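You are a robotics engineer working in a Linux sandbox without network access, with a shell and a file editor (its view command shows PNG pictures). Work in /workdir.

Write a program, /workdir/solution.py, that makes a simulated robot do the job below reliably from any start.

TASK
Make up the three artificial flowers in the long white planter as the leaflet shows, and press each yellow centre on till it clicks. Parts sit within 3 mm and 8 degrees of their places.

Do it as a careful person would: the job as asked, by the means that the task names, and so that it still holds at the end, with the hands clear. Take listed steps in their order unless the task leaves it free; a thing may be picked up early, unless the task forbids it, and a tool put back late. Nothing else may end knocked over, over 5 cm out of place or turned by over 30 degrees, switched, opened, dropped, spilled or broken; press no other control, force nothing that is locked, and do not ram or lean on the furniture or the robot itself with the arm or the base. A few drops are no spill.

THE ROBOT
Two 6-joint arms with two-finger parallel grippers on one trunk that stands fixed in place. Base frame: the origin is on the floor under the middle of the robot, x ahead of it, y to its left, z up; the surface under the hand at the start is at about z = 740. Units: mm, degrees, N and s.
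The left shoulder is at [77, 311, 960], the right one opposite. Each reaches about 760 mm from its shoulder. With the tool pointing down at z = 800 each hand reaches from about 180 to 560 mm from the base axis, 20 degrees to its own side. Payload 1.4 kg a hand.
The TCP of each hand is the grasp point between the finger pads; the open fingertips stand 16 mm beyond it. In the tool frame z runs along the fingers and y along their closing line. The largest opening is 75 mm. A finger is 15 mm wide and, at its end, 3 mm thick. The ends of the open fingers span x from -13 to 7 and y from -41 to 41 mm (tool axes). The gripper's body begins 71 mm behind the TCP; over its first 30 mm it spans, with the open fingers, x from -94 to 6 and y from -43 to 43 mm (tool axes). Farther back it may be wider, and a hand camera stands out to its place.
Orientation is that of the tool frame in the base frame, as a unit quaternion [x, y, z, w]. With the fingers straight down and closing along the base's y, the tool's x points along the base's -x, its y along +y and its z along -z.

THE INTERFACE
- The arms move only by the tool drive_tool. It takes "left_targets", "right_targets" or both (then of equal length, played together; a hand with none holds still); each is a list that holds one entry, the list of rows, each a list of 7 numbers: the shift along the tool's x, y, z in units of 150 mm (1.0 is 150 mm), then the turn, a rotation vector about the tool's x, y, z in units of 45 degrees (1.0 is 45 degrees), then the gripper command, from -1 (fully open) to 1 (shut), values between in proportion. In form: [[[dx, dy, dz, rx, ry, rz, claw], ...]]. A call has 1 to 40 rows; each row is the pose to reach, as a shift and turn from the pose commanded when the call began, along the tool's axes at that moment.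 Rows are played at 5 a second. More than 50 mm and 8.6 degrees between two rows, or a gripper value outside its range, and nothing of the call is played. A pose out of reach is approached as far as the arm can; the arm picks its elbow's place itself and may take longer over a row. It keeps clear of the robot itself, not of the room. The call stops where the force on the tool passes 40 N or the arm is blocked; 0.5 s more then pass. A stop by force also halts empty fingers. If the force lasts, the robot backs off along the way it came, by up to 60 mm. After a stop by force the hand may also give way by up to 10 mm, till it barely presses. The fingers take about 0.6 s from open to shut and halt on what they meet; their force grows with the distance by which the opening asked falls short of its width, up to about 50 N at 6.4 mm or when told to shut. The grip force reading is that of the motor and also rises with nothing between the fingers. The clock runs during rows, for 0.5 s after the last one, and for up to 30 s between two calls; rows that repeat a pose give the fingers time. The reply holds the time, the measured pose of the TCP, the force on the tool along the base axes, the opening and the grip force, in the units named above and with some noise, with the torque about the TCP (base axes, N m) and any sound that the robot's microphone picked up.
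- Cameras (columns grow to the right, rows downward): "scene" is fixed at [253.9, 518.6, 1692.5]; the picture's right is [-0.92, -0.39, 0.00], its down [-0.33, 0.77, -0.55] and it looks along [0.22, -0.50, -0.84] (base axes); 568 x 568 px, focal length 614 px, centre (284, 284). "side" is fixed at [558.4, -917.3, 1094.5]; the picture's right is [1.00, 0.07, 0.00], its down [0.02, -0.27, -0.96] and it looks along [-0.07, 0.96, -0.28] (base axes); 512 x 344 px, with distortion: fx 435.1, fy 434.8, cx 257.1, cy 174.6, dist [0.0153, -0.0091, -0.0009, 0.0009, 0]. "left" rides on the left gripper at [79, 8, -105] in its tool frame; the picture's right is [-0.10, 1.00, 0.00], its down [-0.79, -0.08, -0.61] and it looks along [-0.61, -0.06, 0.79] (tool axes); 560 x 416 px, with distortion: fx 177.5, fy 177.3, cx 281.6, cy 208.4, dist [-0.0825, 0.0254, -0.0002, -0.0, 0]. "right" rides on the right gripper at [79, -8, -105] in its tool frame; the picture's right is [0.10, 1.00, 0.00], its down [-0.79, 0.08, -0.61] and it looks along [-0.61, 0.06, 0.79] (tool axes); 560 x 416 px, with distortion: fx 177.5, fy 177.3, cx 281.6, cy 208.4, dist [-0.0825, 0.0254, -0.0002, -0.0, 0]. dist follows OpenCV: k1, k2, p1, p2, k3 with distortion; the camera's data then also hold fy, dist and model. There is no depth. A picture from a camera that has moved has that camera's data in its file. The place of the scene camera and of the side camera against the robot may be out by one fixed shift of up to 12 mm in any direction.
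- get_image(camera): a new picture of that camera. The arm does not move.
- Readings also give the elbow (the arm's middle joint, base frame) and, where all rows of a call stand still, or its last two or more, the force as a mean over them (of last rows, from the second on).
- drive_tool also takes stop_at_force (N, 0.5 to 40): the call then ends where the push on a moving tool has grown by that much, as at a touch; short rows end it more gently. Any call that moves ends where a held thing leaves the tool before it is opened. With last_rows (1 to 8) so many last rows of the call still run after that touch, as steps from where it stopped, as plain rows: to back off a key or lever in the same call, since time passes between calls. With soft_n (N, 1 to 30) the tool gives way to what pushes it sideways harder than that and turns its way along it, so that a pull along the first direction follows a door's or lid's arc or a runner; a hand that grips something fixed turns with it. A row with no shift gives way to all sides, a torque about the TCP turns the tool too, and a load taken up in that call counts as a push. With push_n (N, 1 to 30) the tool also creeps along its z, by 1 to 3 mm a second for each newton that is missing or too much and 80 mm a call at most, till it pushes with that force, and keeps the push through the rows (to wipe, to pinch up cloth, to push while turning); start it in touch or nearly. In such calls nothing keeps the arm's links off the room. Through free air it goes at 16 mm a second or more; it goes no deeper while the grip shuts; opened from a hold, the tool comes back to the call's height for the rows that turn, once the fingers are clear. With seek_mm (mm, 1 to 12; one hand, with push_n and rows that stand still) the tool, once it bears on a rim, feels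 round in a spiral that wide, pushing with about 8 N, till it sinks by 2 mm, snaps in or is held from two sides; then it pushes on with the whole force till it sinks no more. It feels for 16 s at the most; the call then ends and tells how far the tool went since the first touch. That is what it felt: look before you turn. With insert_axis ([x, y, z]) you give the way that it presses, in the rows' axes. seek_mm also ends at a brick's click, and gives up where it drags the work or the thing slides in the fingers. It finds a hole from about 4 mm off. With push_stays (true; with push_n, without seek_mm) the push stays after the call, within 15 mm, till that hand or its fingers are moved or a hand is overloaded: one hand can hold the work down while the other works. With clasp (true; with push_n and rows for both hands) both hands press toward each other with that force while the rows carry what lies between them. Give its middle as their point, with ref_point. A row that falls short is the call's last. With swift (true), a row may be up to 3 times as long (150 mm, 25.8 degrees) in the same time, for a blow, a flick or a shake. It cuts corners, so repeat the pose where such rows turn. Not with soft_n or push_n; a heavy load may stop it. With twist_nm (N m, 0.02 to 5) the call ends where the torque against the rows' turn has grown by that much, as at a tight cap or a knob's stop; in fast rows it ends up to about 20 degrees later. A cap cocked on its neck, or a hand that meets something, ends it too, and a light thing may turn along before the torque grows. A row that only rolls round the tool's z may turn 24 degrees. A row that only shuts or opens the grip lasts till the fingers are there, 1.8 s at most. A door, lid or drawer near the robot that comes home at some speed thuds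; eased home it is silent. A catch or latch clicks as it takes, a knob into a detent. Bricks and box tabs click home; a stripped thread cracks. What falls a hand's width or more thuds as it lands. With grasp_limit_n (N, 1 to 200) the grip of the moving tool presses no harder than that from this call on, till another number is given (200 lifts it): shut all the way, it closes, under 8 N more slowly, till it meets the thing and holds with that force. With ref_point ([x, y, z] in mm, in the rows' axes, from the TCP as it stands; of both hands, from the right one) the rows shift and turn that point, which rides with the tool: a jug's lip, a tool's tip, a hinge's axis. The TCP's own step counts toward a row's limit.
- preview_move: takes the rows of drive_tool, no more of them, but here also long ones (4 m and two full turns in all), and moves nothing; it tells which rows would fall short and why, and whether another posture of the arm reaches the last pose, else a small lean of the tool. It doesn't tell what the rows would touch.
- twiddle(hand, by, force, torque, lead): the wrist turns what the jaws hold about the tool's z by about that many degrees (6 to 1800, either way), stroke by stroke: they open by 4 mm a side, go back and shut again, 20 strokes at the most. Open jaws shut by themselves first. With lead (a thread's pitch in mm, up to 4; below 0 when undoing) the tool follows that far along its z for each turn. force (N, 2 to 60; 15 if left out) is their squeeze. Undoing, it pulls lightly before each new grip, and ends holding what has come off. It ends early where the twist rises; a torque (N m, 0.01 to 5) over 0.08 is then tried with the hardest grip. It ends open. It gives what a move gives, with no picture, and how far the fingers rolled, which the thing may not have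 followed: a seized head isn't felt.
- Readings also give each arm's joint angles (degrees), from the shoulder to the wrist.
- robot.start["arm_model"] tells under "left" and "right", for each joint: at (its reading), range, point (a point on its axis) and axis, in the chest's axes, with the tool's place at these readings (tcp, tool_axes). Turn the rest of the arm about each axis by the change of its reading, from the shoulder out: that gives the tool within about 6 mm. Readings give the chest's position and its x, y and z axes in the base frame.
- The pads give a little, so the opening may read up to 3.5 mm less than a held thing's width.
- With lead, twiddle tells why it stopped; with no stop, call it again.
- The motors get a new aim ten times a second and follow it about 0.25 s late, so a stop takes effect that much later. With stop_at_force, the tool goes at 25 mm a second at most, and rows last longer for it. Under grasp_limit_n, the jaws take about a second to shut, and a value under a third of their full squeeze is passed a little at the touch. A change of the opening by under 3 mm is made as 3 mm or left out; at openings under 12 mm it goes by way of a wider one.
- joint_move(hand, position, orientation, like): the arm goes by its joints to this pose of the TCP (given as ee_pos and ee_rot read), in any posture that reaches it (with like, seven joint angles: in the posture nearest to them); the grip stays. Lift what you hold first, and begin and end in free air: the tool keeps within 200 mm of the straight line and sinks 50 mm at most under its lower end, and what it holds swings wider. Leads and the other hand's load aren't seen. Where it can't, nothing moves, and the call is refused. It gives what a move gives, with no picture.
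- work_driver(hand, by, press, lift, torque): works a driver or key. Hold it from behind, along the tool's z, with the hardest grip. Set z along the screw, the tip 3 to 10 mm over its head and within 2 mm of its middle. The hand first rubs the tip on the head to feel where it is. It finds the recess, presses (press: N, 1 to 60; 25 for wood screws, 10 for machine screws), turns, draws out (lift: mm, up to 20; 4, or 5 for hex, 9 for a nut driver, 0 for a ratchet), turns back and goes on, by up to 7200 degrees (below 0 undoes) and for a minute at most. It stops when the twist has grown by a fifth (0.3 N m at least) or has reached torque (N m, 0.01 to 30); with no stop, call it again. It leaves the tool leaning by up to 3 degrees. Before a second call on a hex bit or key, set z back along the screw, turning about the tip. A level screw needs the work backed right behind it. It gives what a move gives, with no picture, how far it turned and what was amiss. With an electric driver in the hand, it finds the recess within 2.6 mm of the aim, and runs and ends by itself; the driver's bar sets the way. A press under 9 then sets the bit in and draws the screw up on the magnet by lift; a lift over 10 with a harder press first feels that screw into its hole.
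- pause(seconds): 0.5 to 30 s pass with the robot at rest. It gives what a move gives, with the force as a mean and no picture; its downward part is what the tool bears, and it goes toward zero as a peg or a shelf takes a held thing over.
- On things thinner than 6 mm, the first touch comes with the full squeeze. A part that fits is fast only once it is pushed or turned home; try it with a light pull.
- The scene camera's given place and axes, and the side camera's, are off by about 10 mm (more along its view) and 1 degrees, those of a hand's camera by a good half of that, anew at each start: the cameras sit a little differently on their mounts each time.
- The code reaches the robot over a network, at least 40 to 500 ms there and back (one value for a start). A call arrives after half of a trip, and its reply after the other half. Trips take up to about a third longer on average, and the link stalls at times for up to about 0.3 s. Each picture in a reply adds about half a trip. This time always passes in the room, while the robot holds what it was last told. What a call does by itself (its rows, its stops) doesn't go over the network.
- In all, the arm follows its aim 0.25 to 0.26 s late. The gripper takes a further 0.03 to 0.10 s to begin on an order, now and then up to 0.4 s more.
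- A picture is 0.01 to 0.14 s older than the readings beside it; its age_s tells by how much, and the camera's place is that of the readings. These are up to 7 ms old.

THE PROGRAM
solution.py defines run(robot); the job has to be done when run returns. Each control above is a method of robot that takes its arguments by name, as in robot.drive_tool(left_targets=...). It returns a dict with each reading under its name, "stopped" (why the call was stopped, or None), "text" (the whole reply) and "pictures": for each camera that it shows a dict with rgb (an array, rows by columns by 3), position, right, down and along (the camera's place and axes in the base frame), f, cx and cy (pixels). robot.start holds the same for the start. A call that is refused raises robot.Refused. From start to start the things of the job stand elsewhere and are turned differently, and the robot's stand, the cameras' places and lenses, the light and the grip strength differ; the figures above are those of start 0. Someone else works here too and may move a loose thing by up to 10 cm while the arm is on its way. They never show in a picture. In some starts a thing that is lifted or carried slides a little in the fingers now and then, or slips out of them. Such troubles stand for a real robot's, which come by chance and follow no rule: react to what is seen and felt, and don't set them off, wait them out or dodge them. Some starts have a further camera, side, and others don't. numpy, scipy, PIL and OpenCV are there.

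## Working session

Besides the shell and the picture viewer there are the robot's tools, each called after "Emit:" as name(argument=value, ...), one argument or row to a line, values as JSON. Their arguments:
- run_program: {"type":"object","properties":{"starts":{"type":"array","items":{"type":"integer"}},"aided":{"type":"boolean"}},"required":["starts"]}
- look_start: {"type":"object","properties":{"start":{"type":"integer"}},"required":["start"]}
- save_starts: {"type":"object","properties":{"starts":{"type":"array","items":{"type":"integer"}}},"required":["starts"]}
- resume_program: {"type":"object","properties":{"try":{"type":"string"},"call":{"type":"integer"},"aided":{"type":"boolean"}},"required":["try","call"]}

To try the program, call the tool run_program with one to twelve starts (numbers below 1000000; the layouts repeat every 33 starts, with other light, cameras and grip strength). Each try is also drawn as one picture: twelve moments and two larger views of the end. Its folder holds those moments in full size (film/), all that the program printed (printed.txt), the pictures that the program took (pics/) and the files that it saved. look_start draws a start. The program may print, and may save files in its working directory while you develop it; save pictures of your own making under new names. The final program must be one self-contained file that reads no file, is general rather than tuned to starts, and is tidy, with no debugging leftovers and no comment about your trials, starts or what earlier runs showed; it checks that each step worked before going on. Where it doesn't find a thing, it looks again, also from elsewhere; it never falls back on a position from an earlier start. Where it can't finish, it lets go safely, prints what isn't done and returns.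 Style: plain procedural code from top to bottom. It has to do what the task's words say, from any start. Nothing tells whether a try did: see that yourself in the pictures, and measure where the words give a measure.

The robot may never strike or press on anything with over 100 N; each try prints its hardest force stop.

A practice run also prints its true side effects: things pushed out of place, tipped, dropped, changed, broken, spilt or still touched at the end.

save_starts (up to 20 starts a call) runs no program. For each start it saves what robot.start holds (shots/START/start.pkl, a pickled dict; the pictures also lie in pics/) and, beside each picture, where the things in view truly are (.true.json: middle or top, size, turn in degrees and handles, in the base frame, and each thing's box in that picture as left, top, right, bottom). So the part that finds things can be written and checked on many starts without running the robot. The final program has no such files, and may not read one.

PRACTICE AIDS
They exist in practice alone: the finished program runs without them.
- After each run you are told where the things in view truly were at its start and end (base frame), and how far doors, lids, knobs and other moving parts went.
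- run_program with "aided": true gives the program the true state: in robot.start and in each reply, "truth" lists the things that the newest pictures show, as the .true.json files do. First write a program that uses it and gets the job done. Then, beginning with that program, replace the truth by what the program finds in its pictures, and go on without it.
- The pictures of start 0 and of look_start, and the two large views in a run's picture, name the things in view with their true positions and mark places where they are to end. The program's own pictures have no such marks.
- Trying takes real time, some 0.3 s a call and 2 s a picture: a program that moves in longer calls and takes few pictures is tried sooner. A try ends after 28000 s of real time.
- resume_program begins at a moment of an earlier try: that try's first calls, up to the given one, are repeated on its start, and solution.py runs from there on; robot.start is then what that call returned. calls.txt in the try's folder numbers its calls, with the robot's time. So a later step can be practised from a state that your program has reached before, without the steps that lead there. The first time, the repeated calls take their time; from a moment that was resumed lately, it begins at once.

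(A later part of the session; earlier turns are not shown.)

```bash
cd /workdir; cat src/h_steps.py
```

```text
# ---------------------------------------------------------------- looking and aligning

def spot(arm, kind, point):
    return placed(arm["state"][POSE[kind]], point)


def yaw_of(arm, kind):
    return arm["state"][POSE[kind]][2]


def on_stem(arm, k, height):
    """The point at that height on the stem in hole k, if it stands upright."""
    return spot(arm, "planter", [SPACING * (1 - k), 0, FOAM_Z - SUNK[k] + height])


def prepare(arm):
    """Finds the colour cast of a hand's camera and its true place on the hand."""
    side, views = arm["side"], []
    anchor(arm, solve(arm, [340, side * 300, 990], attitude(0, 10), arm["q"])[0])
    for x, y, heading in ((310, 140, -35), (290, 120, -60), (270, 200, -45), (300, 100, -20), (320, 170, -50)):
        glide(arm, (np.array([x, side * y, 900.0]), attitude(side * heading, 0)))
        views.append(photo(arm))
    arm["white"] = np.median(views[0]["rgb"][100:180, 240:320].reshape(-1, 3), 0)
    brightest = dict(views[-1], soft=np.max([view["soft"] for view in views], 0))
    balance(brightest, arm["white"])
    tips = find_fingertips(brightest)
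    print("  tips", tips); keep(f"tips_{arm['hand']}", arm, dict(brightest, rgb=brightest["soft"]))  # DEV
    if tips is None or not fit_mount(arm, brightest, tips):
        raise Unfinished(f"the {arm['hand']} camera doesn't see its fingertips")


def survey(arm, *kinds):
    """Finds things from high above, from one place after another."""
    for x, y, heading in ((400, 280, -10), (370, 220, -25), (360, 340, 10), (400, 180, 0)):
        travel(arm, (np.array([x, arm["side"] * y, 990.0]), attitude(arm["side"] * heading, 20)))
        view = photo(arm)
        kinds = [kind for kind in kinds if not locate(arm, view, kind)]
        if not kinds:
            return
    raise Unfinished(f"the {kinds[0]} isn't to be seen")


def shift_of(arm, kind):
    """Looks at a thing again; tells how far it is from where it was expected, or None if it isn't seen."""
    before = arm["state"][POSE[kind]].copy()
    if not locate(arm, photo(arm), kind):
        return None
    return np.linalg.norm((arm["state"][POSE[kind]] - before) * [1, 1, 2])


def study(arm, kind, pose_for):
    """Finds a thing from the pose that pose_for tells, and does so again if it wasn't where expected."""
    for _ in range(5):
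        travel(arm, pose_for())
        shift = shift_of(arm, kind)
        if shift is None:
            survey(arm, kind)
        elif shift < 20:
            return
    raise Unfinished(f"the {kind} isn't to be seen from close by")


def stand_back(arm):
    """Takes a hand away from the planter, to above its own board."""
    travel(arm, (np.array([430, arm["side"] * 290, CRUISE_Z]), attitude(0, 45)))


def watch_hole(helper, k, way):
    """Puts the right hand's camera where it looks at hole k along the bearing way."""
    helper["claw"] = 0.9
    study(helper, "planter",
          lambda: eye_at(helper, on_stem(helper, k, SUNK[k]) - 240 * along(way) + 170 * UP, way - 40, 45))


def watch_from_above(helper, k, aside):
    """Puts the right hand's camera where it sees the whole of stem k from a little above."""
    def pose(distance=225, z=990, heading=122, pitch=42):
        yaw = yaw_of(helper, "planter") + aside
        return eye_at(helper, np.r_[(on_stem(helper, k, 0) - distance * along(yaw + 148))[:2], z], yaw + heading, pitch)

    study(helper, "planter", pose)
    glide(helper, pose(190, 960, 109, 58))


def watch_from_below(helper, k, aside):
    """Puts the left hand's camera where it looks up at the tip of stem k, past the leaves."""
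    def pose(distance=190, drop=-60, turned=10, pitch=45):
        tip, way = on_stem(helper, k, STEM), yaw_of(helper, "planter") + 60
        way = max(way, radial(helper, tip - 170 * along(way) + [0, 65, 0]) - 48) + aside
        return eye_at(helper, tip - distance * along(way) - drop * UP, way - turned, pitch)

    study(helper, "planter", pose)
    glide(helper, pose(170, 0, 30, 80), pose(170, 65, 30, 90))


def watch(arm, helper, part, k, aside=0):
    """Takes the working hand away and the helper's camera to where it will see a part go on stem k."""
    stand_back(arm)
    helper["claw"] = 0.9
    (watch_from_below if "petals" in part else watch_from_above)(helper, k, aside)


def both_views(arm, helper):
    """Pictures of both hands' cameras, in the working arm's frame."""
    planter = POSE["planter"]
    return [photo(arm), carried(photo(helper), helper["state"][planter], arm["state"][planter])]


def sight_stem(arm, helper, held):
    """The held stem's foot, the turn that sets it upright and its hole; None if they aren't seen."""
    views, hole = both_views(arm, helper), on_stem(arm, held["k"], SUNK[held["k"]])
    tcp, axes = views[0]["tcp"], views[0]["tool"]
    foot, up = tcp + axes @ held["point"], axes @ held["up"]
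    stems, scores = zip(*[find_stem(view, foot, up, [(6, 69)], 14) for view in views])
    holes = [find_hole(view, hole) for view in views]
    if min(scores) < 0.35 or any(seen is None for seen in holes):
        return None
    bead = find_bead(views[1], plumb(views, stems, foot[2] + 55), plumb(views, stems, foot[2] + 92))
    low, high = plumb(views, stems, bead - 9), plumb(views, stems, bead + 9)
    up = unit(high - low)
    foot = on_line((low, high), find_bead(views[0], low, high)) - BEAD * up
    held["point"], held["up"] = (foot - tcp) @ axes, up @ axes
    aim = np.r_[cross(views, holes), hole[2]] - 0.3 * along(radial(arm, hole))
    return foot, np.degrees(np.cross(up, UP)), aim


def allow_for_roll(arm, held, view, bore):
    """Notes the spin of the hand that makes up for a ring that is clearly seen to have rolled in the fingers."""
    petals, spin = held["part"]["petals"], held.get("spin", 8.0)
    error = find_petals(view, bore, petals) - yaw_of(arm, "planter") + turn_of(held["axes"] @ tool_of(arm)[1].T)[2]
    held["phase"] = held.get("phase", 0) + np.exp(1j * petals * np.radians(error))
    roll = np.degrees(np.angle(held["phase"])) / petals
    held["spin"] = spin + wrap(roll * (25 / max(roll ** 2, 25) - 1) - spin, 360 / petals)
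    DEV["roll"] = " roll %.1f %.1f spin %.1f" % (wrap(error, 360 / petals), roll, held["spin"])  # DEV


def sight_part(arm, helper, held):
    """The held part's lower end, the turn that it needs and its mark on the stem; None if they aren't seen."""
    part, k, views = held["part"], held["k"], both_views(arm, helper)
    tcp, axes = views[0]["tcp"], views[0]["tool"]
    point, spans = tcp + axes @ held["point"], [(int(SUNK[k]) + 6, 70), (85 if part is COLLAR else 102, 121)]
    bare = [part is not CENTRE and held["mark"] > NECK, (part is COLLAR or part is LARGE) and held["mark"] > NECK]
    stems, scores = zip(*[find_stem(view, on_stem(arm, k, rise), UP, spans + [(131, 148)] * pin, 14)
                          for view, pin, rise in zip(views, bare, (3, held["rise"]))])
    if "petals" in part:
        bore, matches = find_bore(views[1], point + (held["rise"] - 5) * UP, part["petals"])
        points, seen = [point, bore], matches > 0.5
    else:
        points, matches = zip(*[find_stub(view, point, slack, *part["shape"]) for view, slack in zip(views, (1.6, 10))])
        seen = min(matches) > 0.4
    neck, clear = (0, 1) if "neck" in held else find_neck(views[1], stems[1], part is SMALL)
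    held["log"] = dict(views=views, stems=stems, points=points, scores=scores, neck=neck + held["rise"], clear=clear, match=matches)  # DEV
    if not seen or min(scores) < 0.3 or clear < 0.2:
        return None
    held["rise"], held["neck"] = held["rise"] + neck, True
    place, neck = cross(views, points), on_line(stems[1], stems[1][0][2] + NECK + neck)
    top = plumb(views, stems, neck[2])[:2]
    if part is CENTRE:
        neck[2] += max(0.5, 27 * (views[1]["at"][2] - neck[2]) / np.linalg.norm(top - views[1]["at"][:2]) - 6.5)
    gap = height_at(views[1], points[1], place) - height_at(views[1], neck, top) - (held["mark"] - NECK)
    marks = [on_line(stem, end[2] - gap) for stem, end in zip(stems, points)]
    point = np.r_[place, points[0][2]]
    held["point"] = (point - tcp) @ axes * [1, 0, 1]
    if "petals" in part:
        allow_for_roll(arm, held, views[1], bore)
    twist = turn_of(turn(held.get("spin", 0) * UP) @ held["axes"] @ axes.T)
    return point, twist, np.r_[cross(views, marks), point[2] - gap]


def holds(arm, part):
    return abs(arm["width"] - part["width"]) < min(6, part["width"] / 2)


def check_load(arm):
    """Makes sure that the fingers still hold their part."""
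    if not holds(arm, arm["load"]["part"]):
        raise Unfinished(f"a {arm.pop('load')['part']['name']} has slipped out of the fingers")


def align(arm, sight, gap, tolerance, aside):
    """Brings a held part to where a dip of the shoulder sets it on its target; returns the gap left, or None."""
    asked, lost = np.zeros(6), 0
    for count in range(20):
        check_load(arm)
        seen = sight()
        if seen is None:
            lost, asked = lost + 1, np.zeros(6)
            if lost == 4:
                return None
            dip(arm, -6)
            continue
        point, twist, target = seen
        lever = levers(arm, point)
        fall, nod = lever[:, 1] / -lever[2, 1], forward(arm, arm["q"])[3][:, 1] / -lever[2, 1]
        height = point[2] - target[2]
        miss = (target + aside - point - fall * height)[:2]
        step = np.r_[0, 0, 0, np.linalg.solve((lever[:2] + np.outer(fall[:2], lever[2]))[:, 3:5], miss), 0]
        askew = np.linalg.norm(twist - nod * height) * (2 if arm["load"]["part"] is STALK and count < 8 else 1)
        learn(arm, asked, step)
        asked = np.zeros(6)
        if np.linalg.norm(miss) < tolerance * (1 + 0.1 * max(count - 4, 0)) and askew < 5 and height > 1.5:
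            return height
        if np.linalg.norm(miss) > 6 or askew > 4.5 or abs(height - gap) > 16:
            tcp, axes = tool_of(arm)
            spin = turn(twist - nod * gap)
            goal = target + aside - fall * gap + spin @ (tcp - point)
            glide(arm, (goal + 8 * UP, spin @ axes), (goal, spin @ axes), speed=40, free=False)
            continue
        excess = height + lever[2] @ step - gap
        if not -4.5 < excess < 7:
            dip(arm, excess)
        asked = step * (np.abs(step) * np.linalg.norm(lever[:2], axis=0) > 0.5 * tolerance)
        nudge(arm, asked)
    return None


def thread(arm, sight, gap, tolerance, depth, enough):
    """Sets a held part on its target and dips it by depth; returns how far it is in, or None."""
    ahead = along(radial(arm, corner(arm)))
    for forth, left in ((0, 0), (0, 0), (0, 1), (0, -1), (-1, 0), (1, 0), (0, 2), (0, -2)):
        aside = 1.3 * tolerance * (forth * ahead + left * np.cross(UP, ahead))
        height = align(arm, sight, gap, tolerance, aside)
        if height is None:
            return None
        before = corner(arm)[2]
        dip(arm, height + depth)
        sunk = before - corner(arm)[2] - height
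        if sunk > enough:
            return sunk
        dip(arm, -gap - max(sunk, 0))
    return None


# ---------------------------------------------------------------- taking, setting on and letting go

def grasp(arm, part):
    """Shuts the fingers on a part and lifts it; tells whether they have it, free of its board."""
    tcp, axes = tool_of(arm)
    set_claw(arm, 0, grasp_limit_n=part["squeeze"])
    play(arm, [arm["command"]] * 3)
    if abs(arm["width"] - part["width"]) < 2.6:
        lift(arm, 25)
        if not holds(arm, part):
            return False
        if np.linalg.norm(tool_of(arm)[0] - tcp - 25 * UP) < 11:
            arm["load"] = {"part": part, "from": (tcp, axes)}
            return True
        glide(arm, (tcp, axes), speed=25, free=False)
    set_claw(arm, part["opening"])
    lift(arm, 30)
    return False


def behind(arm, point, back, up):
    """The pose for holding a stem at point, drawn back and raised."""
    heading = radial(arm, point)
    return point - back * along(heading) + up * UP, attitude(heading, STALK["pitch"])


def take_stem(arm, k):
    """Draws a stem out of the board."""
    def pose(back, up):
        return behind(arm, spot(arm, "stem board", [STALK["x"], SPACING * (k - 1), STALK["grip"]]), back, up)

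    for _ in range(3):
        arm["claw"] = claw_for(STALK["opening"])
        study(arm, "stem board", lambda: pose(150, 30))
        glide(arm, pose(50, 0), pose(0, 0), speed=90)
        if grasp(arm, STALK):
            return
    raise Unfinished("a stem can't be taken from the board")


def sight_peg(arm, part, base):
    """Where the part stands that is expected at base, seen between the open fingers; None if it isn't seen."""
    view = photo(arm)
    if "petals" in part:
        right = sideways(view, base)
        return base + ((corner(arm) - base) @ right + find_ring(view, corner(arm), arm["width"])) * right
    seen, match = find_stub(view, base, 8, *part["shape"])
    DEV["match"] = match  # DEV
    return seen if match > 0.8 and abs(seen[2] - base[2]) < 6 else None


def straddle(arm, part, base, heading):
    """Lowers the open fingers round the part that stands at base and centres them on it; tells whether it could."""
    grip, aim = part["stub"] * UP + part["ahead"] * along(heading), base
    for _ in range(3):
        glide(arm, *[tips_at(aim + grip + up * UP, heading, part["pitch"]) for up in (45, 22)], speed=60)
        glide(arm, tips_at(aim + grip, heading, part["pitch"]), speed=40)
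        asked = np.zeros(6)
        for count in range(7):
            seen = sight_peg(arm, part, base)
            if seen is None:
                print("  NOTE peg not seen", DEV["tag"], DEV["match"]); keep(f"{DEV['tag']}_n{DEV['rb'].n}", arm)  # DEV
                return False
            miss, lever = seen + grip - corner(arm), levers(arm, corner(arm))
            step = np.r_[0, 0, 0, np.linalg.lstsq(lever[:, 3:5], miss, rcond=None)[0], 0]
            learn(arm, asked, step)
            rest, asked = miss - lever @ step, step * (np.abs(step) * np.linalg.norm(lever, axis=0) > 0.7 + 0.1 * count)
            print("  LEVEL", count, -miss @ turn(heading * UP), (seen - base) @ turn(heading * UP), "rest %.1f match %.1f" % (np.linalg.norm(rest), DEV.pop("match", 0)))  # DEV
            if np.linalg.norm(rest) > 2 or np.linalg.norm(miss) > 10:
                break
            if not asked.any():
                return True
            nudge(arm, asked)
        aim = aim + 0.7 * rest
    return False


def fetch(arm, part, peg, turned):
    """Takes a part from its peg, the hand's heading being the board's plus turned."""
    def place():
        board = part["board"]
        return spot(arm, board, [part["x"], SPACING * peg, THINGS[board]["top"]]), yaw_of(arm, board) + turned

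    def pose(back, up):
        base, heading = place()
        return tips_at(base + (part["stub"] + up) * UP + (part["ahead"] - back) * along(heading), heading, part["pitch"])

    anchor(arm, led(arm, arm["q"], 0))
    for _ in range(4):
        arm["claw"] = claw_for(part["opening"])
        study(arm, part["board"], lambda: pose(70, 70))
        glide(arm, pose(0, 95), pose(0, 72), speed=90)
        shift = shift_of(arm, part["board"])
        if shift is not None and shift < 20:
            if not straddle(arm, part, *place()):
                lift(arm, 45)
            elif grasp(arm, part):
                return
    raise Unfinished(f"a {part['name']} can't be taken from its peg")


def bring(arm, part, k, heading):
    """Carries the held part to above the tip of stem k; returns what is known of the two."""
    def pose(back, up, raised=2.5):
        way = yaw_of(arm, "planter") + heading
        point = on_stem(arm, k, STEM + part["stub"] + up) + (part["ahead"] - 3 - back) * along(way)
        return tips_at(point, way, part["pitch"] + raised)

    study(arm, "planter", lambda: pose(100 if part is CENTRE else 60, 55))
    glide(arm, pose(0, 30), pose(0, 16), speed=70)
    axes = pose(0, 0, 0)[1]
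    point = CORNER - (part["stub"] * UP + part["ahead"] * along(bearing(axes[:, 2]))) @ axes
    return {"part": part, "k": k, "axes": axes, "point": point, "rise": 8.0 if "petals" in part else 4.0}


def set_on(arm, helper, part, k, heading):
    """Threads the held part on stem k, if need be watched from another side; returns how that stands."""
    for aside in ASIDE:
        if aside:
            lift(arm, 35)
            watch(arm, helper, part, k, aside)
        bare = photo(helper)
        held = bring(arm, part, k, heading)
        for mark, *stage in part["stages"]:
            held["mark"] = mark
            sunk = thread(arm, lambda: sight_part(arm, helper, held), *stage)
            if sunk is None:
                break
        else:
            return dict(held, sunk=sunk, bare=bare)
    raise Unfinished(f"a {part['name']} doesn't go on its stem")


def let_go(arm):
    """Opens the fingers a little and takes them straight up off the stem, then away."""
    set_claw(arm, arm.pop("load")["part"]["free"])
    lift(arm, 25)
    tcp, axes = tool_of(arm)
    back = along(bearing(axes[:, 2]))
    glide(arm, (tcp - 25 * back + 25 * UP, axes), (np.r_[(tcp - 80 * back)[:2], CRUISE_Z], axes))
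    stand_back(arm)


def put_back(arm):
    """Returns what a hand still holds to where it came from, and lets go of it there."""
    if "load" in arm:
        tcp, axes = arm["load"]["from"]
        lift(arm, 35)
        travel(arm, (tcp + 35 * UP, axes))
        glide(arm, (tcp, axes), speed=25, free=False)
        let_go(arm)


def confirm(helper, held):
    """Makes sure that the helper's camera sees the stem stand, and a part at its seat where it saw none before."""
    (low, high, half, least), k = held["part"]["seat"], held["k"]
    foot, across = on_stem(helper, k, held["rise"]), np.arange(-half, half + 1.0)
    for _ in range(2):
        views = held["bare"], photo(helper)
        old, new = (np.sqrt(strip(view, foot + low * UP, foot + high * UP, across)[0] + 4) for view in views)
        stands = find_stem(views[1], foot, UP, [(int(SUNK[k]) + 6, 70), (102, 121)], 14)[1] > 0.35
        print("  CONFIRM", (np.linalg.norm(new - old, axis=2) > 1).sum(), least, stands); keep(DEV["tag"] + "_b", helper, held["bare"]); DEV["rise"] = held["rise"]  # DEV
        if stands and (np.linalg.norm(new - old, axis=2) > 1).sum() > least:
            return
    raise Unfinished(f"a {held['part']['name']} isn't in its place after it was let go")


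def press_home(arm):
    """Presses straight down in short pushes of growing force; tells whether the click was heard."""
    for force in (15, 18, 21, 24, 26):
        play(arm, [push(arm, 4)] + [push(arm, 8)] * 3)
        reply = play(arm, [push(arm, force)] * 2 + [push(arm, 5)] * 2, swift=True)
        if "heard" in reply:
            break
    play(arm, [push(arm, 2), push(arm, 0)])
    play(arm, [push(arm, 0)])
    return any(sound in reply.get("heard", "") for sound in ("snap", "click"))


# ---------------------------------------------------------------- the leaflet's steps

def plant_stem(arm, helper, part, k):
    def pose(back, up):
        return behind(arm, on_stem(arm, k, SUNK[k]), back, up)

    take_stem(arm, k)
    tcp, axes = arm["load"]["from"]
    held = {"part": part, "k": k, "point": (FOOT_Z - tcp[2]) * UP @ axes, "up": UP @ axes, "rise": 0}
    for aside in ASIDE:
        study(arm, "planter", lambda: pose(50, 135))
        watch_hole(helper, k, radial(arm, on_stem(arm, k, 0)) + 80 + aside)
        held["bare"] = photo(helper)
        glide(arm, pose(0, 130), pose(0, 119), speed=70)
        sunk = thread(arm, lambda: sight_stem(arm, helper, held), 9, 0.35, 12, 4)
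        if sunk is not None:
            break
    else:
        raise Unfinished("a stem doesn't go into its hole")
    lift(arm, sunk + 3 - SUNK[k], 30)
    set_claw(arm, arm.pop("load")["part"]["free"])
    tcp, axes = tool_of(arm)
    back = along(radial(arm, tcp))
    glide(arm, (tcp - 50 * back + 10 * UP, axes), (tcp - 90 * back + 80 * UP, axes), speed=120, free=False)
    confirm(helper, held)


def fit_collar(arm, helper, part, k):
    turned = (-22, 22, -22)[k]
    watch(arm, helper, part, k)
    fetch(arm, part, k - 1, turned)
    held = set_on(arm, helper, part, k, LEAVES[k] + turned)
    lift(arm, held["sunk"] - 50, 30)
    let_go(arm)
    confirm(helper, held)


def fit_ring(arm, helper, part, k):
    watch(arm, helper, part, k)
    peg, period = part["pink"] * (-1, 1, 0)[k], 360 / part["petals"]
    best = radial(arm, spot(arm, "ring board", [part["x"], SPACING * peg, 0])) - yaw_of(arm, "ring board")
    fetch(arm, part, peg, best + wrap(90 + part["heading"] - best, period))
    rolled = 3.0 * max(WIDEST - arm["width"], 0) if part is LARGE else 0
    held = set_on(arm, helper, part, k, part["heading"] - rolled)
    if abs(part["onto"] - held["sunk"]) > 2:
        dip(arm, part["onto"] - held["sunk"])
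    let_go(arm)
    confirm(helper, held)


def fit_centre(arm, helper, part, k):
    watch(arm, helper, part, k)
    fetch(arm, part, k - 1, 0)
    held = set_on(arm, helper, part, k, radial(arm, on_stem(arm, k, 0)) - yaw_of(arm, "planter"))
    clicked = press_home(arm)
    let_go(arm)
    if not clicked:
        raise Unfinished("a centre doesn't click")
    confirm(helper, held)
```

```bash
cd /workdir; cat src/a_geom.py src/b_see.py src/d_move.py
```

```text
import cv2
import numpy as np
from scipy.ndimage import gaussian_filter1d, map_coordinates, minimum_filter1d
from scipy.spatial.transform import Rotation

UP = np.array([0.0, 0.0, 1.0])
DRIVEN = [0, 1, 3, 4, 5, 6]          # the six real joints among the seven readings


# ---------------------------------------------------------------- geometry

def unit(v):
    return v / np.linalg.norm(v, axis=-1, keepdims=True)


def turn(vector):
    """Rotation matrix of a rotation vector in degrees."""
    return cv2.Rodrigues(np.radians(np.asarray(vector, float)))[0]


def turn_of(matrix):
    return np.degrees(Rotation.from_matrix(matrix).as_rotvec())


def along(yaw):
    return np.array([np.cos(np.radians(yaw)), np.sin(np.radians(yaw)), 0.0])


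def bearing(v):
    return np.degrees(np.arctan2(v[1], v[0]))


def wrap(angle, period=360.0):
    return (angle + period / 2) % period - period / 2


def attitude(heading, pitch):
    """Tool axes with level jaws, the fingers raised by pitch from straight down."""
    return turn([0, 0, heading]) @ turn([0, -pitch, 0]) @ np.diag([-1.0, 1.0, -1.0])


def placed(pose, points):
    """Points of a thing that stands at pose (x, y, yaw), in the base frame."""
    return np.asarray(points, float) @ turn([0, 0, pose[2]]).T + [pose[0], pose[1], 0.0]


def forward(arm, q):
    """Tool position, tool axes, and the Jacobians (per degree) of position and turn."""
    model = arm["model"]
    rot, shift, points, axes = np.eye(3), arm["chest"].copy(), [], []
    for angle, i in zip(q, DRIVEN):
        axis, point = unit(np.array(model["axis"][i])), np.array(model["point"][i])
        points.append(rot @ point + shift)
        axes.append(rot @ axis)
        step = turn(axis * (angle - model["at"][i]))
        shift = shift + rot @ (point - step @ point)
        rot = rot @ step
    tcp = rot @ model["tcp"] + shift
    axes = np.array(axes)
    return tcp, rot @ arm["tool_axes"], np.radians(np.cross(axes, tcp - np.array(points))).T, axes.T


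def inverse(arm, tcp, axes, q):
    """Joint angles near q for a tool pose, and by how much they miss it."""
    q = np.array(q, float)
    for _ in range(60):
        at, rot, jp, jr = forward(arm, q)
        miss = np.r_[tcp - at, 3.0 * turn_of(axes @ rot.T)]
        if np.linalg.norm(miss) < 0.003:
            break
        jac = np.vstack([jp, 3.0 * jr])
        step = np.linalg.solve(jac.T @ jac + 0.005 * np.eye(6), jac.T @ miss)
        q = np.clip(q + step * min(1.0, 12.0 / np.abs(step).max()), *arm["limits"].T)
    return q, np.linalg.norm(miss)


# ---------------------------------------------------------------- pictures

def make_view(picture):
    rgb = picture["rgb"].astype(np.float32)
    fy = picture.get("fy", picture["f"])
    return {"rgb": rgb, "soft": cv2.GaussianBlur(rgb, (0, 0), 0.8),
            "f": np.array([picture["f"], fy]), "c": np.array([picture["cx"], picture["cy"]]),
            "dist": np.array(picture.get("dist", np.zeros(5)), float),
            "at": np.array(picture["position"], float),
            "axes": np.array([picture["right"], picture["down"], picture["along"]], float).T}


def project(view, points):
    """Pixels of base-frame points; points behind or far beside the camera land outside."""
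    local = (np.asarray(points, float) - view["at"]) @ view["axes"]
    depth = np.maximum(local[..., 2], 1.0)
    x, y = local[..., 0] / depth, local[..., 1] / depth
    k1, k2, p1, p2, k3 = view["dist"]
    r2 = np.minimum(x * x + y * y, 9.0)
    gain = 1 + r2 * (k1 + r2 * (k2 + r2 * k3))
    u = x * gain + 2 * p1 * x * y + p2 * (r2 + 2 * x * x)
    v = y * gain + 2 * p2 * x * y + p1 * (r2 + 2 * y * y)
    pixels = np.stack([u, v], -1) * view["f"] + view["c"]
    return np.where(local[..., 2:] > 1.0, pixels, -1e4)


def rays(view, pixels):
    """Unit directions, in the base frame, through pixels."""
    (fx, fy), (cx, cy) = view["f"], view["c"]
    matrix = np.array([[fx, 0, cx], [0, fy, cy], [0, 0, 1.0]])
    flat = cv2.undistortPointsIter(np.asarray(pixels, float).reshape(-1, 1, 2), matrix, view["dist"],
                                   None, None, (cv2.TERM_CRITERIA_COUNT, 25, 0))[:, 0]
    out = unit(np.c_[flat, np.ones(len(flat))] @ view["axes"].T)
    return out.reshape(np.shape(pixels)[:-1] + (3,))


def on_level(view, pixels, z):
    way = rays(view, pixels)
    return view["at"] + way * ((z - view["at"][2]) / way[..., 2:])


def in_picture(view, pixels, margin=3):
    height, width = view["rgb"].shape[:2]
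    return ((pixels >= margin) & (pixels <= [width - 1 - margin, height - 1 - margin])).all(-1)


def sample(image, pixels):
    where = [pixels[..., 1], pixels[..., 0]]
    if image.ndim == 2:
        return map_coordinates(image, where, order=1, mode="nearest")
    return np.stack([map_coordinates(image[..., k], where, order=1, mode="nearest")
                     for k in range(image.shape[2])], -1)


def ramp(x, low, high):
    return np.clip((x - low) / (high - low), 0.0, 1.0)




def balance(view, white):
    """Takes the camera's colour cast out and adds how green, wooden and so on each pixel is."""
    for key in ("rgb", "soft"):
        view[key] = view[key] * (white.mean() / white).astype(np.float32)
    r, g, b = np.moveaxis(view["soft"], -1, 0)
    warm = (r - b) / (r + 8)
    view["green"] = ramp((g - np.maximum(r, b)) / (g + 8), 0.05, 0.16)
    view["pink"] = ramp((r - g) / (r + 8), 0.3, 0.42) * ramp((b - g) / (r + 8), 0.0, 0.08)
    view["wood"] = (ramp(warm, 0.12, 0.22) * ramp((r - g) / (r + 8), 0.03, 0.1) * ramp(r, 35, 55)
                    * ramp((g - b) / (g + 8), 0.03, 0.1) * ramp((g - b) / (g + 8), 0.62, 0.52))


def golden(colour):
    """How much a colour is like the yellow of the centres."""
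    r, g, b = np.moveaxis(colour, -1, 0)
    return ramp((g - b) / (g + 8), 0.35, 0.6) * ramp((r - g) / (r + 8), -0.05, 0.03)


def outline(kind, pose, eye):
    """Points round a thing's coloured face as seen from eye, with their outward directions."""
    thing = THINGS[kind]
    eye = turn([0, 0, -pose[2]]) @ (eye - [pose[0], pose[1], 0.0])
    sides = [(0, 1), (1, 1), (0, -1), (1, -1)]
    reach, level = [], []
    for axis, sign in sides:
        half, z = thing["half"][axis], thing["top"]
        if kind == "planter":
            rim = thing["rim"][axis]
            half = min(half, rim + (rim - sign * eye[axis]) * (RIM_Z - z) / max(eye[2] - RIM_Z, 5.0))
        elif sign * eye[axis] > half:
            z = TABLE_Z
        reach.append(half)
        level.append(z)
    points, outward = [], []
    for k, (axis, sign) in enumerate(sides):
        low, high = -reach[3 - axis] + 5, reach[1 - axis] - 5
        side = np.zeros((max(int((high - low) / 4), 2), 3))
        side[:, axis], side[:, 2] = sign * reach[k], level[k]
        side[:, 1 - axis] = np.linspace(low, high, len(side))
        points.append(side)
        outward.append(np.tile(sign * np.eye(3)[axis], (len(side), 1)))
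    return np.vstack(points), np.vstack(outward)


def peak(values, allowed=True):
    """Index, with its fraction, and height of the highest allowed value in each row."""
    k = np.clip(np.where(allowed, values, -np.inf).argmax(1), 1, values.shape[1] - 2)
    a, b, c = (values[np.arange(len(k)), k + d] for d in (-1, 0, 1))
    return k + np.clip(0.5 * (a - c) / np.minimum(a - 2 * b + c, -1e-6), -1, 1), b


def find_outline(view, kind, pose, reach):
    """Where the outline's points really are in the picture: (points, pixels, normals)."""
    points, outward = outline(kind, pose, view["at"])
    pixels = project(view, placed(pose, points))
    tangent = unit(project(view, placed(pose, points + np.cross(UP, outward))) - pixels + 1e-9)
    normal = np.c_[tangent[:, 1], -tangent[:, 0]]
    normal *= np.sign(((project(view, placed(pose, points + outward)) - pixels) * normal).sum(1))[:, None]
    steps = np.arange(-reach - 2, reach + 2.01, 0.5)
    line = pixels[:, None] + steps[:, None] * normal[:, None]
    colour = sample(view[THINGS[kind]["colour"]], line)
    blue = sample(view["soft"][..., 2], line)
    inside, outside = slice(0, -8), slice(8, None)
    fits = colour[:, inside] * (1 - colour[:, outside]) * ramp(blue[:, outside] / (blue[:, inside] + 5), 1.1, 1.4)
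    rise = blue[:, 5:-3] - blue[:, 3:-5]
    if reach > 4:
        fits *= fits[:, ::-1].cumsum(1)[:, ::-1] < 9
    index, strength = peak(rise * (gaussian_filter1d(fits, 1.5, axis=1) if reach > 3 else fits.max(1)[:, None]))
    found = pixels + (index * 0.5 - reach)[:, None] * normal
    good = (strength > 4) & (fits.max(1) > 0.4) & in_picture(view, found, 5) & (index > 0.5) & (index < 4 * reach - 0.5)
    return points[good], (found - 0.24 * normal)[good], normal[good], int(in_picture(view, pixels, 5).sum())


def search(view, kind):
    """Best match (x, y, yaw) of a thing's coloured face anywhere on the table, and its score."""
    def spread(values, mask):
        return cv2.filter2D(values, -1, (mask / mask.sum()).astype(np.float32), borderType=cv2.BORDER_CONSTANT)

    thing, cell = THINGS[kind], 4.0
    xs, ys = np.arange(250, 860, cell), np.arange(*thing["side"], cell)
    grid = np.stack([*np.meshgrid(xs, ys, indexing="ij"), np.full((len(xs), len(ys)), thing["top"])], -1)
    pixels = project(view, grid)
    seen = in_picture(view, pixels)
    value = (sample(view[thing["colour"]], pixels) * seen).astype(np.float32)
    offsets = np.stack(np.meshgrid(*[np.arange(-44, 45) * cell] * 2, indexing="ij"), -1)
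    best = (-1.0, None)
    for yaw in np.arange(-45, 46, 5.0) + thing["yaw"]:
        beyond = (np.abs(offsets @ turn([0, 0, yaw])[:2, :2]) - thing["half"]).max(-1)
        face, band = beyond < 0, (beyond > 4) & (beyond < 28)
        score = spread(value, face) - spread(value, band) - 0.6 * spread(seen - value, face)
        i, j = np.unravel_index(score.argmax(), score.shape)
        if score[i, j] > best[0]:
            best = (score[i, j], np.array([xs[i], ys[j], yaw]))
    return best[1], best[0]


# ---------------------------------------------------------------- moving an arm

def read(arm, reply):
    """Takes an arm's readings from a reply."""
    hand = arm["hand"]
    axes = Rotation.from_quat(reply[hand + "_ee_rot"]).as_matrix()
    rough = np.array(reply[hand + "_joint angles"], float)[DRIVEN]
    arm["q"] = inverse(arm, np.array(reply[hand + "_ee_pos"], float), axes, rough)[0]
    arm["width"] = reply[hand + "_width"]
    arm["force"] = np.array(reply[hand + "_ft_force"], float)


def make_arm(robot, hand):
    model = robot.start["arm_model"][hand]
    arm = {"robot": robot, "hand": hand, "model": model, "side": 1 if hand == "left" else -1,
           "chest": np.array(robot.start["chest position"], float),
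           "tool_axes": Rotation.from_matrix(np.array(model["tool_axes"]).T).as_matrix(),
           "limits": np.array([model["range"][i] for i in DRIVEN], float), "claw": -1.0,
           "lead": LEAD.copy(), "kick": np.zeros((2, 6))}
    read(arm, robot.start)
    arm["command"] = arm["q"].copy()
    view, (tcp, axes) = make_view(robot.start["pictures"][hand]), forward(arm, arm["q"])[:2]
    arm["eye"] = (view["at"] - tcp) @ axes
    arm["eye_axes"] = Rotation.from_matrix(axes.T @ view["axes"]).as_matrix()
    arm["state"], arm["cov"], arm["found"] = np.zeros(len(SPREAD)), np.diag(SPREAD ** 2), set()
    return arm


def play(arm, commands, **options):
    """Sends joint commands as rows; steps that are too long for one row are split."""
    poses = [forward(arm, arm["command"])[:2]]
    steps, stride = [arm["command"]], 3 if options.get("swift") else 1
    for command in commands:
        at, axes = forward(arm, command)[:2]
        length = max(np.linalg.norm(at - poses[-1][0]) / 46, np.linalg.norm(turn_of(axes @ poses[-1][1].T)) / 8)
        count = int(length / stride) + 1
        for q in np.linspace(steps[-1], command, count + 1)[1:]:
            steps.append(q)
            poses.append(forward(arm, q)[:2])
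    for first in range(0, len(steps) - 1, 40):
        origin, frame = poses[first]
        rows = [[*map(float, (at - origin) @ frame / 150), *map(float, turn_of(frame.T @ axes) / 45), arm["claw"]]
                for at, axes in poses[first + 1:first + 41]]
        reply = arm["robot"].drive_tool(**{arm["hand"] + "_targets": [rows]}, **options)
        read(arm, reply)
        arm["command"] = steps[first + len(rows)]
        if reply["stopped"]:
            anchor(arm, arm["q"] - SAG)
            break
    return reply


def anchor(arm, q):
    """Sets the command anew, in absolute terms."""
    at, axes = forward(arm, q)[:2]
    reply = arm["robot"].joint_move(hand=arm["hand"], position=at.tolist(),
                                    orientation=Rotation.from_matrix(axes).as_quat().tolist(),
                                    like=np.insert(q, 2, 0.0).tolist())
    read(arm, reply)
    arm["command"] = np.array(q, float)
    return reply
```

```bash
cd /workdir; cat src/e_look.py src/f_glide.py src/i_run.py
```

```text
# ---------------------------------------------------------------- knowing where things are

def tool_of(arm, q=None, state=None):
    """True position and axes of the tool at joint readings q."""
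    q, state = arm["q"] if q is None else q, arm["state"] if state is None else state
    return forward(arm, q + state[OFFSET] + state[DRIFT])[:2]


def aimed(arm, view, state=None):
    """The view with the camera where the arm's state puts it."""
    state = arm["state"] if state is None else state
    tcp, axes = tool_of(arm, view["q"], state)
    return dict(view, tcp=tcp, tool=axes, at=tcp + axes @ (arm["eye"] + state[MOUNT]),
                axes=axes @ turn(state[LEAN]) @ arm["eye_axes"])


def photo(arm):
    view = make_view(arm["robot"].get_image(camera=arm["hand"])["pictures"][arm["hand"]])
    axes = view["axes"] @ arm["eye_axes"].T
    view["q"] = inverse(arm, view["at"] - axes @ arm["eye"], axes, arm["q"])[0]
    if "white" in arm:
        balance(view, arm["white"])
    return aimed(arm, view)


def improve(prior, cov, state, misses, noise, outlier):
    """A few robust Gauss-Newton steps on an arm's state; returns it with its covariance."""
    known = np.linalg.inv(cov)
    for _ in range(3):
        miss = misses(state)
        jac = np.array([(misses(state + step) - miss) / 0.01 for step in 0.01 * np.eye(len(state))]).T
        weight = 1 / (1 + (miss / outlier) ** 2) / noise ** 2
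        normal = known + jac.T @ (jac * weight[:, None])
        state = state - np.linalg.solve(normal, known @ (state - prior) + jac.T @ (weight * miss))
    return state, np.linalg.inv(normal)


def loosen(cov, part, spread):
    """The covariance with one part of the state taken as unknown again."""
    cov = cov.copy()
    cov[part, :], cov[:, part] = 0.0, 0.0
    cov[part, part] = np.diag(np.square(spread))
    return cov


def fit_outline(arm, view, kind, prior, cov, reaches):
    """The arm's state fitted to a thing's outline, and the share of that outline that agrees."""
    state = prior
    for reach in reaches:
        points, found, normal, total = find_outline(aimed(arm, view, state), kind, state[POSE[kind]], reach)
        if len(points) < 25:
            return prior, cov, 0.0

        def misses(x):
            return ((project(aimed(arm, view, x), placed(x[POSE[kind]], points)) - found) * normal).sum(1)

        state, fitted = improve(prior, cov, state, misses, *[max(reach / 3, 0.7)] * 2)
    return state, fitted, (np.abs(misses(state)) < 0.9).sum() / total


def locate(arm, view, kind):
    """Finds a thing in a view, near its last place or else anywhere; tells whether it did."""
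    prior, cov = arm["state"].copy(), loosen(arm["cov"], DRIFT, SPREAD[DRIFT])
    prior[DRIFT], part, share = 0.0, POSE[kind], 0.0
    if kind in arm["found"]:
        cov[part, part] += np.diag([4.0, 4.0, 1.0]) ** 2
        state, fitted, share = fit_outline(arm, view, kind, prior, cov, (12, 7, 4, 2))
    if share < 0.75:
        prior[part], score = search(aimed(arm, view, prior), kind)
        cov = loosen(cov, part, SPREAD[part])
        prior[part] = fit_outline(arm, view, kind, prior, cov, (24, 16, 12))[0][part]
        prior[part.stop - 1] = THINGS[kind]["yaw"] + wrap(prior[part.stop - 1] - THINGS[kind]["yaw"], 90)
        again = fit_outline(arm, view, kind, prior, cov, (20, 12, 7, 4, 2))
        if score > 0.12 and again[2] > share + 0.1:
            state, fitted, share = again
    if share < THINGS[kind]["shows"]:
        return False
    arm["state"], arm["cov"] = state, fitted
    arm["found"].add(kind)
    arm["share"] = share  # DEV
    return True


def find_fingertips(view):
    """Pixels of the two fingertips, which have to stand out against the bare table."""
    soft = view["soft"]
    grey = soft.mean(2)
    cx, cy = np.round(view["c"]).astype(int)
    body = np.median(grey[-50:-5, cx - 15:cx + 15])
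    bright = np.percentile(grey[cy - 90:cy, cx - 90:cx + 90], 80)
    dark = (grey < body + 0.3 * (bright - body)) & (soft.max(2) - soft.min(2) < 0.3 * grey + 3)
    dark[:cy - 60], dark[:, :cx - 110], dark[:, cx + 110:] = False, False, False
    labels = cv2.connectedComponents(cv2.morphologyEx(dark.astype(np.uint8), cv2.MORPH_OPEN, np.ones((3, 3))))[1]
    hand = labels == np.bincount(labels[-50:-5, cx - 15:cx + 15].ravel(), minlength=2)[1:].argmax() + 1
    ys, xs = np.nonzero(hand)
    tips = []
    for side in (xs < cx, xs >= cx):
        if not side.any():
            return None
        y = ys[side].min()
        x = int(xs[side][ys[side] <= y + 1].mean())
        rows, columns = np.arange(y + 2, y + 12), np.arange(x - 14, x + 15)
        patch = grey[rows][:, columns]
        weight = ramp(patch, np.percentile(patch, 75) * 0.8, np.percentile(patch, 75) * 0.55)
        middle = np.polyfit(rows, (weight * columns).sum(1) / (weight.sum(1) + 1e-6), 1)
        down = np.arange(y + 4, y - 7, -0.25)
        profile = sample(grey, np.c_[np.polyval(middle, down), down])
        half = (profile[0] + np.median(profile[-8:])) / 2
        k = max(np.argmax(profile > half), 1)
        row = np.interp(half, profile[k - 1:k + 1], down[k - 1:k + 1])
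        tips.append([np.polyval(middle, row), row])
    return np.array(tips)


def fit_mount(arm, view, found):
    """Tells the camera's true place on the hand from the pixels of the open fingertips."""
    tips = np.array([[5.0, side * (arm["width"] + 3.5) / 2, 16.0] for side in (-1, 1)])

    def misses(x):
        seen = aimed(arm, view, x)
        return (project(seen, seen["tcp"] + tips @ seen["tool"].T) - found).ravel()

    state, cov = improve(arm["state"], arm["cov"], arm["state"], misses, 0.5, np.inf)
    if np.abs(misses(state)).max() > 1.5 or np.abs(state[MOUNT]).max() > 30:
        return False
    arm["state"], arm["cov"] = state, cov
    return True


# ---------------------------------------------------------------- moving against the joints' friction

def solve(arm, tcp, axes, q):
    """The joint readings at which the tool truly has a pose, and by how much they miss it."""
    offset = arm["state"][OFFSET] + arm["state"][DRIFT]
    q, miss = inverse(arm, np.asarray(tcp, float), axes, q + offset)
    return q - offset, miss


def led(arm, q, way):
    """The command that brings joints to q when they move up (way 1), down (-1) or rest (0)."""
    up, down = arm["lead"]
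    return q + (up + down) / 2 + way * (up - down) / 2


def follow(arm, path, free=True, **options):
    """Takes the joints through a list of readings and lets them rest; in free air it learns their friction."""
    steps = np.diff([arm["q"], *path], axis=0)
    way = np.clip(steps / 0.02, -1, 1) * (np.abs(steps).sum(0) > 0.15)
    commands = list(led(arm, path, way))
    reply = play(arm, commands + [commands[-1]] * 2 + [led(arm, path[-1], 0)], **options)
    if free and not reply["stopped"]:
        for side, sign in enumerate((1, -1)):
            sure = (way[-3:] * sign > 0.99).all(0) & (steps[-6:].sum(0) * sign > 1.0)
            arm["lead"][side] += 0.3 * sure * np.clip(path[-1] - arm["q"], -0.6, 0.6)
        arm["lead"] = np.clip(arm["lead"], LEAD - 0.6, LEAD + 0.6)
    return reply


def line(arm, poses, speed):
    """Joint readings, a row apart, along straight lines through poses (tcp, axes)."""
    (at, now), path = tool_of(arm), [arm["q"]]
    for k, (tcp, axes) in enumerate(poses):
        twist = turn_of(axes @ now.T)
        count = int(np.ceil(max(np.linalg.norm(tcp - at), 4 * np.linalg.norm(twist), 0.1) / (speed * 0.2)))
        shares = np.arange(1, count + 1) / count
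        if k == len(poses) - 1 and speed > 60:
            shares = np.r_[shares[:-1], 1 - 0.45 / count, 1 - 0.12 / count, 1]
        for share in shares:
            path.append(solve(arm, at + share * (tcp - at), turn(share * twist) @ now, path[-1])[0])
        at, now = np.asarray(tcp, float), axes
    return np.array(path[1:])


def glide(arm, *poses, speed=160.0, **options):
    return follow(arm, line(arm, poses, speed), **options)


def claw_for(opening):
    return float(1 - opening / 37.5)


def set_claw(arm, opening, **options):
    arm["claw"] = claw_for(opening)
    return play(arm, [arm["command"]] * 2, **options)


def radial(arm, point):
    """The heading at which the wrist stays straight."""
    return bearing(np.asarray(point)[:2] - arm["model"]["point"][0][:2])


def levers(arm, point):
    """How far a point that rides with the tool goes for a degree of each joint."""
    tcp, _, shifts, turns = forward(arm, arm["q"] + arm["state"][OFFSET] + arm["state"][DRIFT])
    return shifts + np.radians(np.cross(turns.T, point - tcp)).T


def nudge(arm, step):
    """Moves joints by a fraction of a degree with one short pulse, which gets past their friction."""
    pulse = BAND + np.where(step > 0, *arm["kick"]) + 0.72 * np.sqrt(np.abs(step)) + 1.05 * np.abs(step)
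    return play(arm, [led(arm, arm["q"], 0) + np.sign(step) * pulse, led(arm, arm["q"] + step, 0)])


def learn(arm, asked, left):
    """Makes later nudges stronger or weaker by what was left of the last one."""
    for side, sign in enumerate((1, -1)):
        arm["kick"][side] += (asked * sign > 0) * np.clip(0.7 * sign * (left - 0.15 * asked), -0.12, 0.11)
    arm["kick"] = np.clip(arm["kick"], -0.5, 0.5)


def shoulder_at(arm, angle, way):
    return np.where(SHOULDER, led(arm, angle, way), arm["command"])


def dip(arm, depth, speed=15.0):
    """Lowers the tool by the shoulder alone, so that the other joints stay as they are."""
    lever, way = -levers(arm, corner(arm))[2, 1], np.sign(depth)
    angles = np.linspace(0, depth / lever, int(abs(depth) / speed / 0.2) + 2) + arm["q"][1]
    play(arm, [shoulder_at(arm, angle, way) for angle in (*angles, angles[-1])])
    short = (angles[-1] - arm["q"][1]) * way * lever
    if short > 2.5:
        play(arm, [shoulder_at(arm, angles[-1] + way * min(short, 7) / lever * share, way) for share in (0.5, 1, 1)])
    play(arm, [shoulder_at(arm, arm["q"][1], 0)])


def corner(arm):
    tcp, axes = tool_of(arm)
    return tcp + axes @ CORNER


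def tips_at(point, heading, pitch):
    """The tool pose that has the fingertips' lowest corner at point."""
    axes = attitude(heading, pitch)
    return point - axes @ CORNER, axes


def eye_at(arm, point, heading, pitch):
    """The tool pose that has the hand's camera at point."""
    axes = attitude(heading, pitch)
    return point - axes @ (arm["eye"] + arm["state"][MOUNT]), axes


def lift(arm, height, speed=50.0):
    """Moves the tool straight up, or down, while it may be touching something."""
    tcp, axes = tool_of(arm)
    return glide(arm, (tcp + height * UP, axes), speed=speed, free=False)


def travel(arm, pose):
    """Goes to a pose, over the tops of the flowers unless it is close by."""
    here = tool_of(arm)
    if np.linalg.norm((pose[0] - here[0])[:2]) < 40:
        return glide(arm, pose)
    high = [(np.r_[tcp[:2], CRUISE_Z], axes) for tcp, axes in (here, pose) if tcp[2] < CRUISE_Z - 5]
    return glide(arm, *high, pose)


def push(arm, force):
    """The command that makes the fingertips press straight down with that force where they are."""
    return led(arm, arm["q"], 0) - np.degrees(np.degrees(levers(arm, corner(arm))[2]) / 1000 * force / STIFFNESS)


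def run(robot):
    left, right = make_arm(robot, "left"), make_arm(robot, "right")
    steps = [(plant_stem, left, right, STALK, k) for k in (0, 1, 2)]
    steps += [(fit_collar, left, right, COLLAR, k) for k in (0, 1, 2)]
    steps += [(fit_ring, right, left, ring, k) for ring in (LARGE, SMALL) for k in (0, 2, 1)]
    steps += [(fit_centre, left, right, CENTRE, k) for k in (0, 2, 1)]
    try:
        for arm, board in ((left, "stem board"), (right, "ring board")):
            prepare(arm)
            survey(arm, "planter", board)
        while steps:
            step, arm, helper, part, k = steps[0]
            step(arm, helper, part, k)
            steps.pop(0)
        print("The three flowers are made up, and each centre has clicked.")
    except (Unfinished, robot.Refused) as reason:
        print(f"Stopped: {reason}.")
        print("Not done:", ", ".join(f"{('right', 'middle', 'left')[k]} {part['name']}" for *_, part, k in steps))
    for arm in (left, right):
        try:
            put_back(arm)
            stand_back(arm)
        except robot.Refused as reason:
            print(f"The {arm['hand']} hand can't be taken clear: {reason}.")
```

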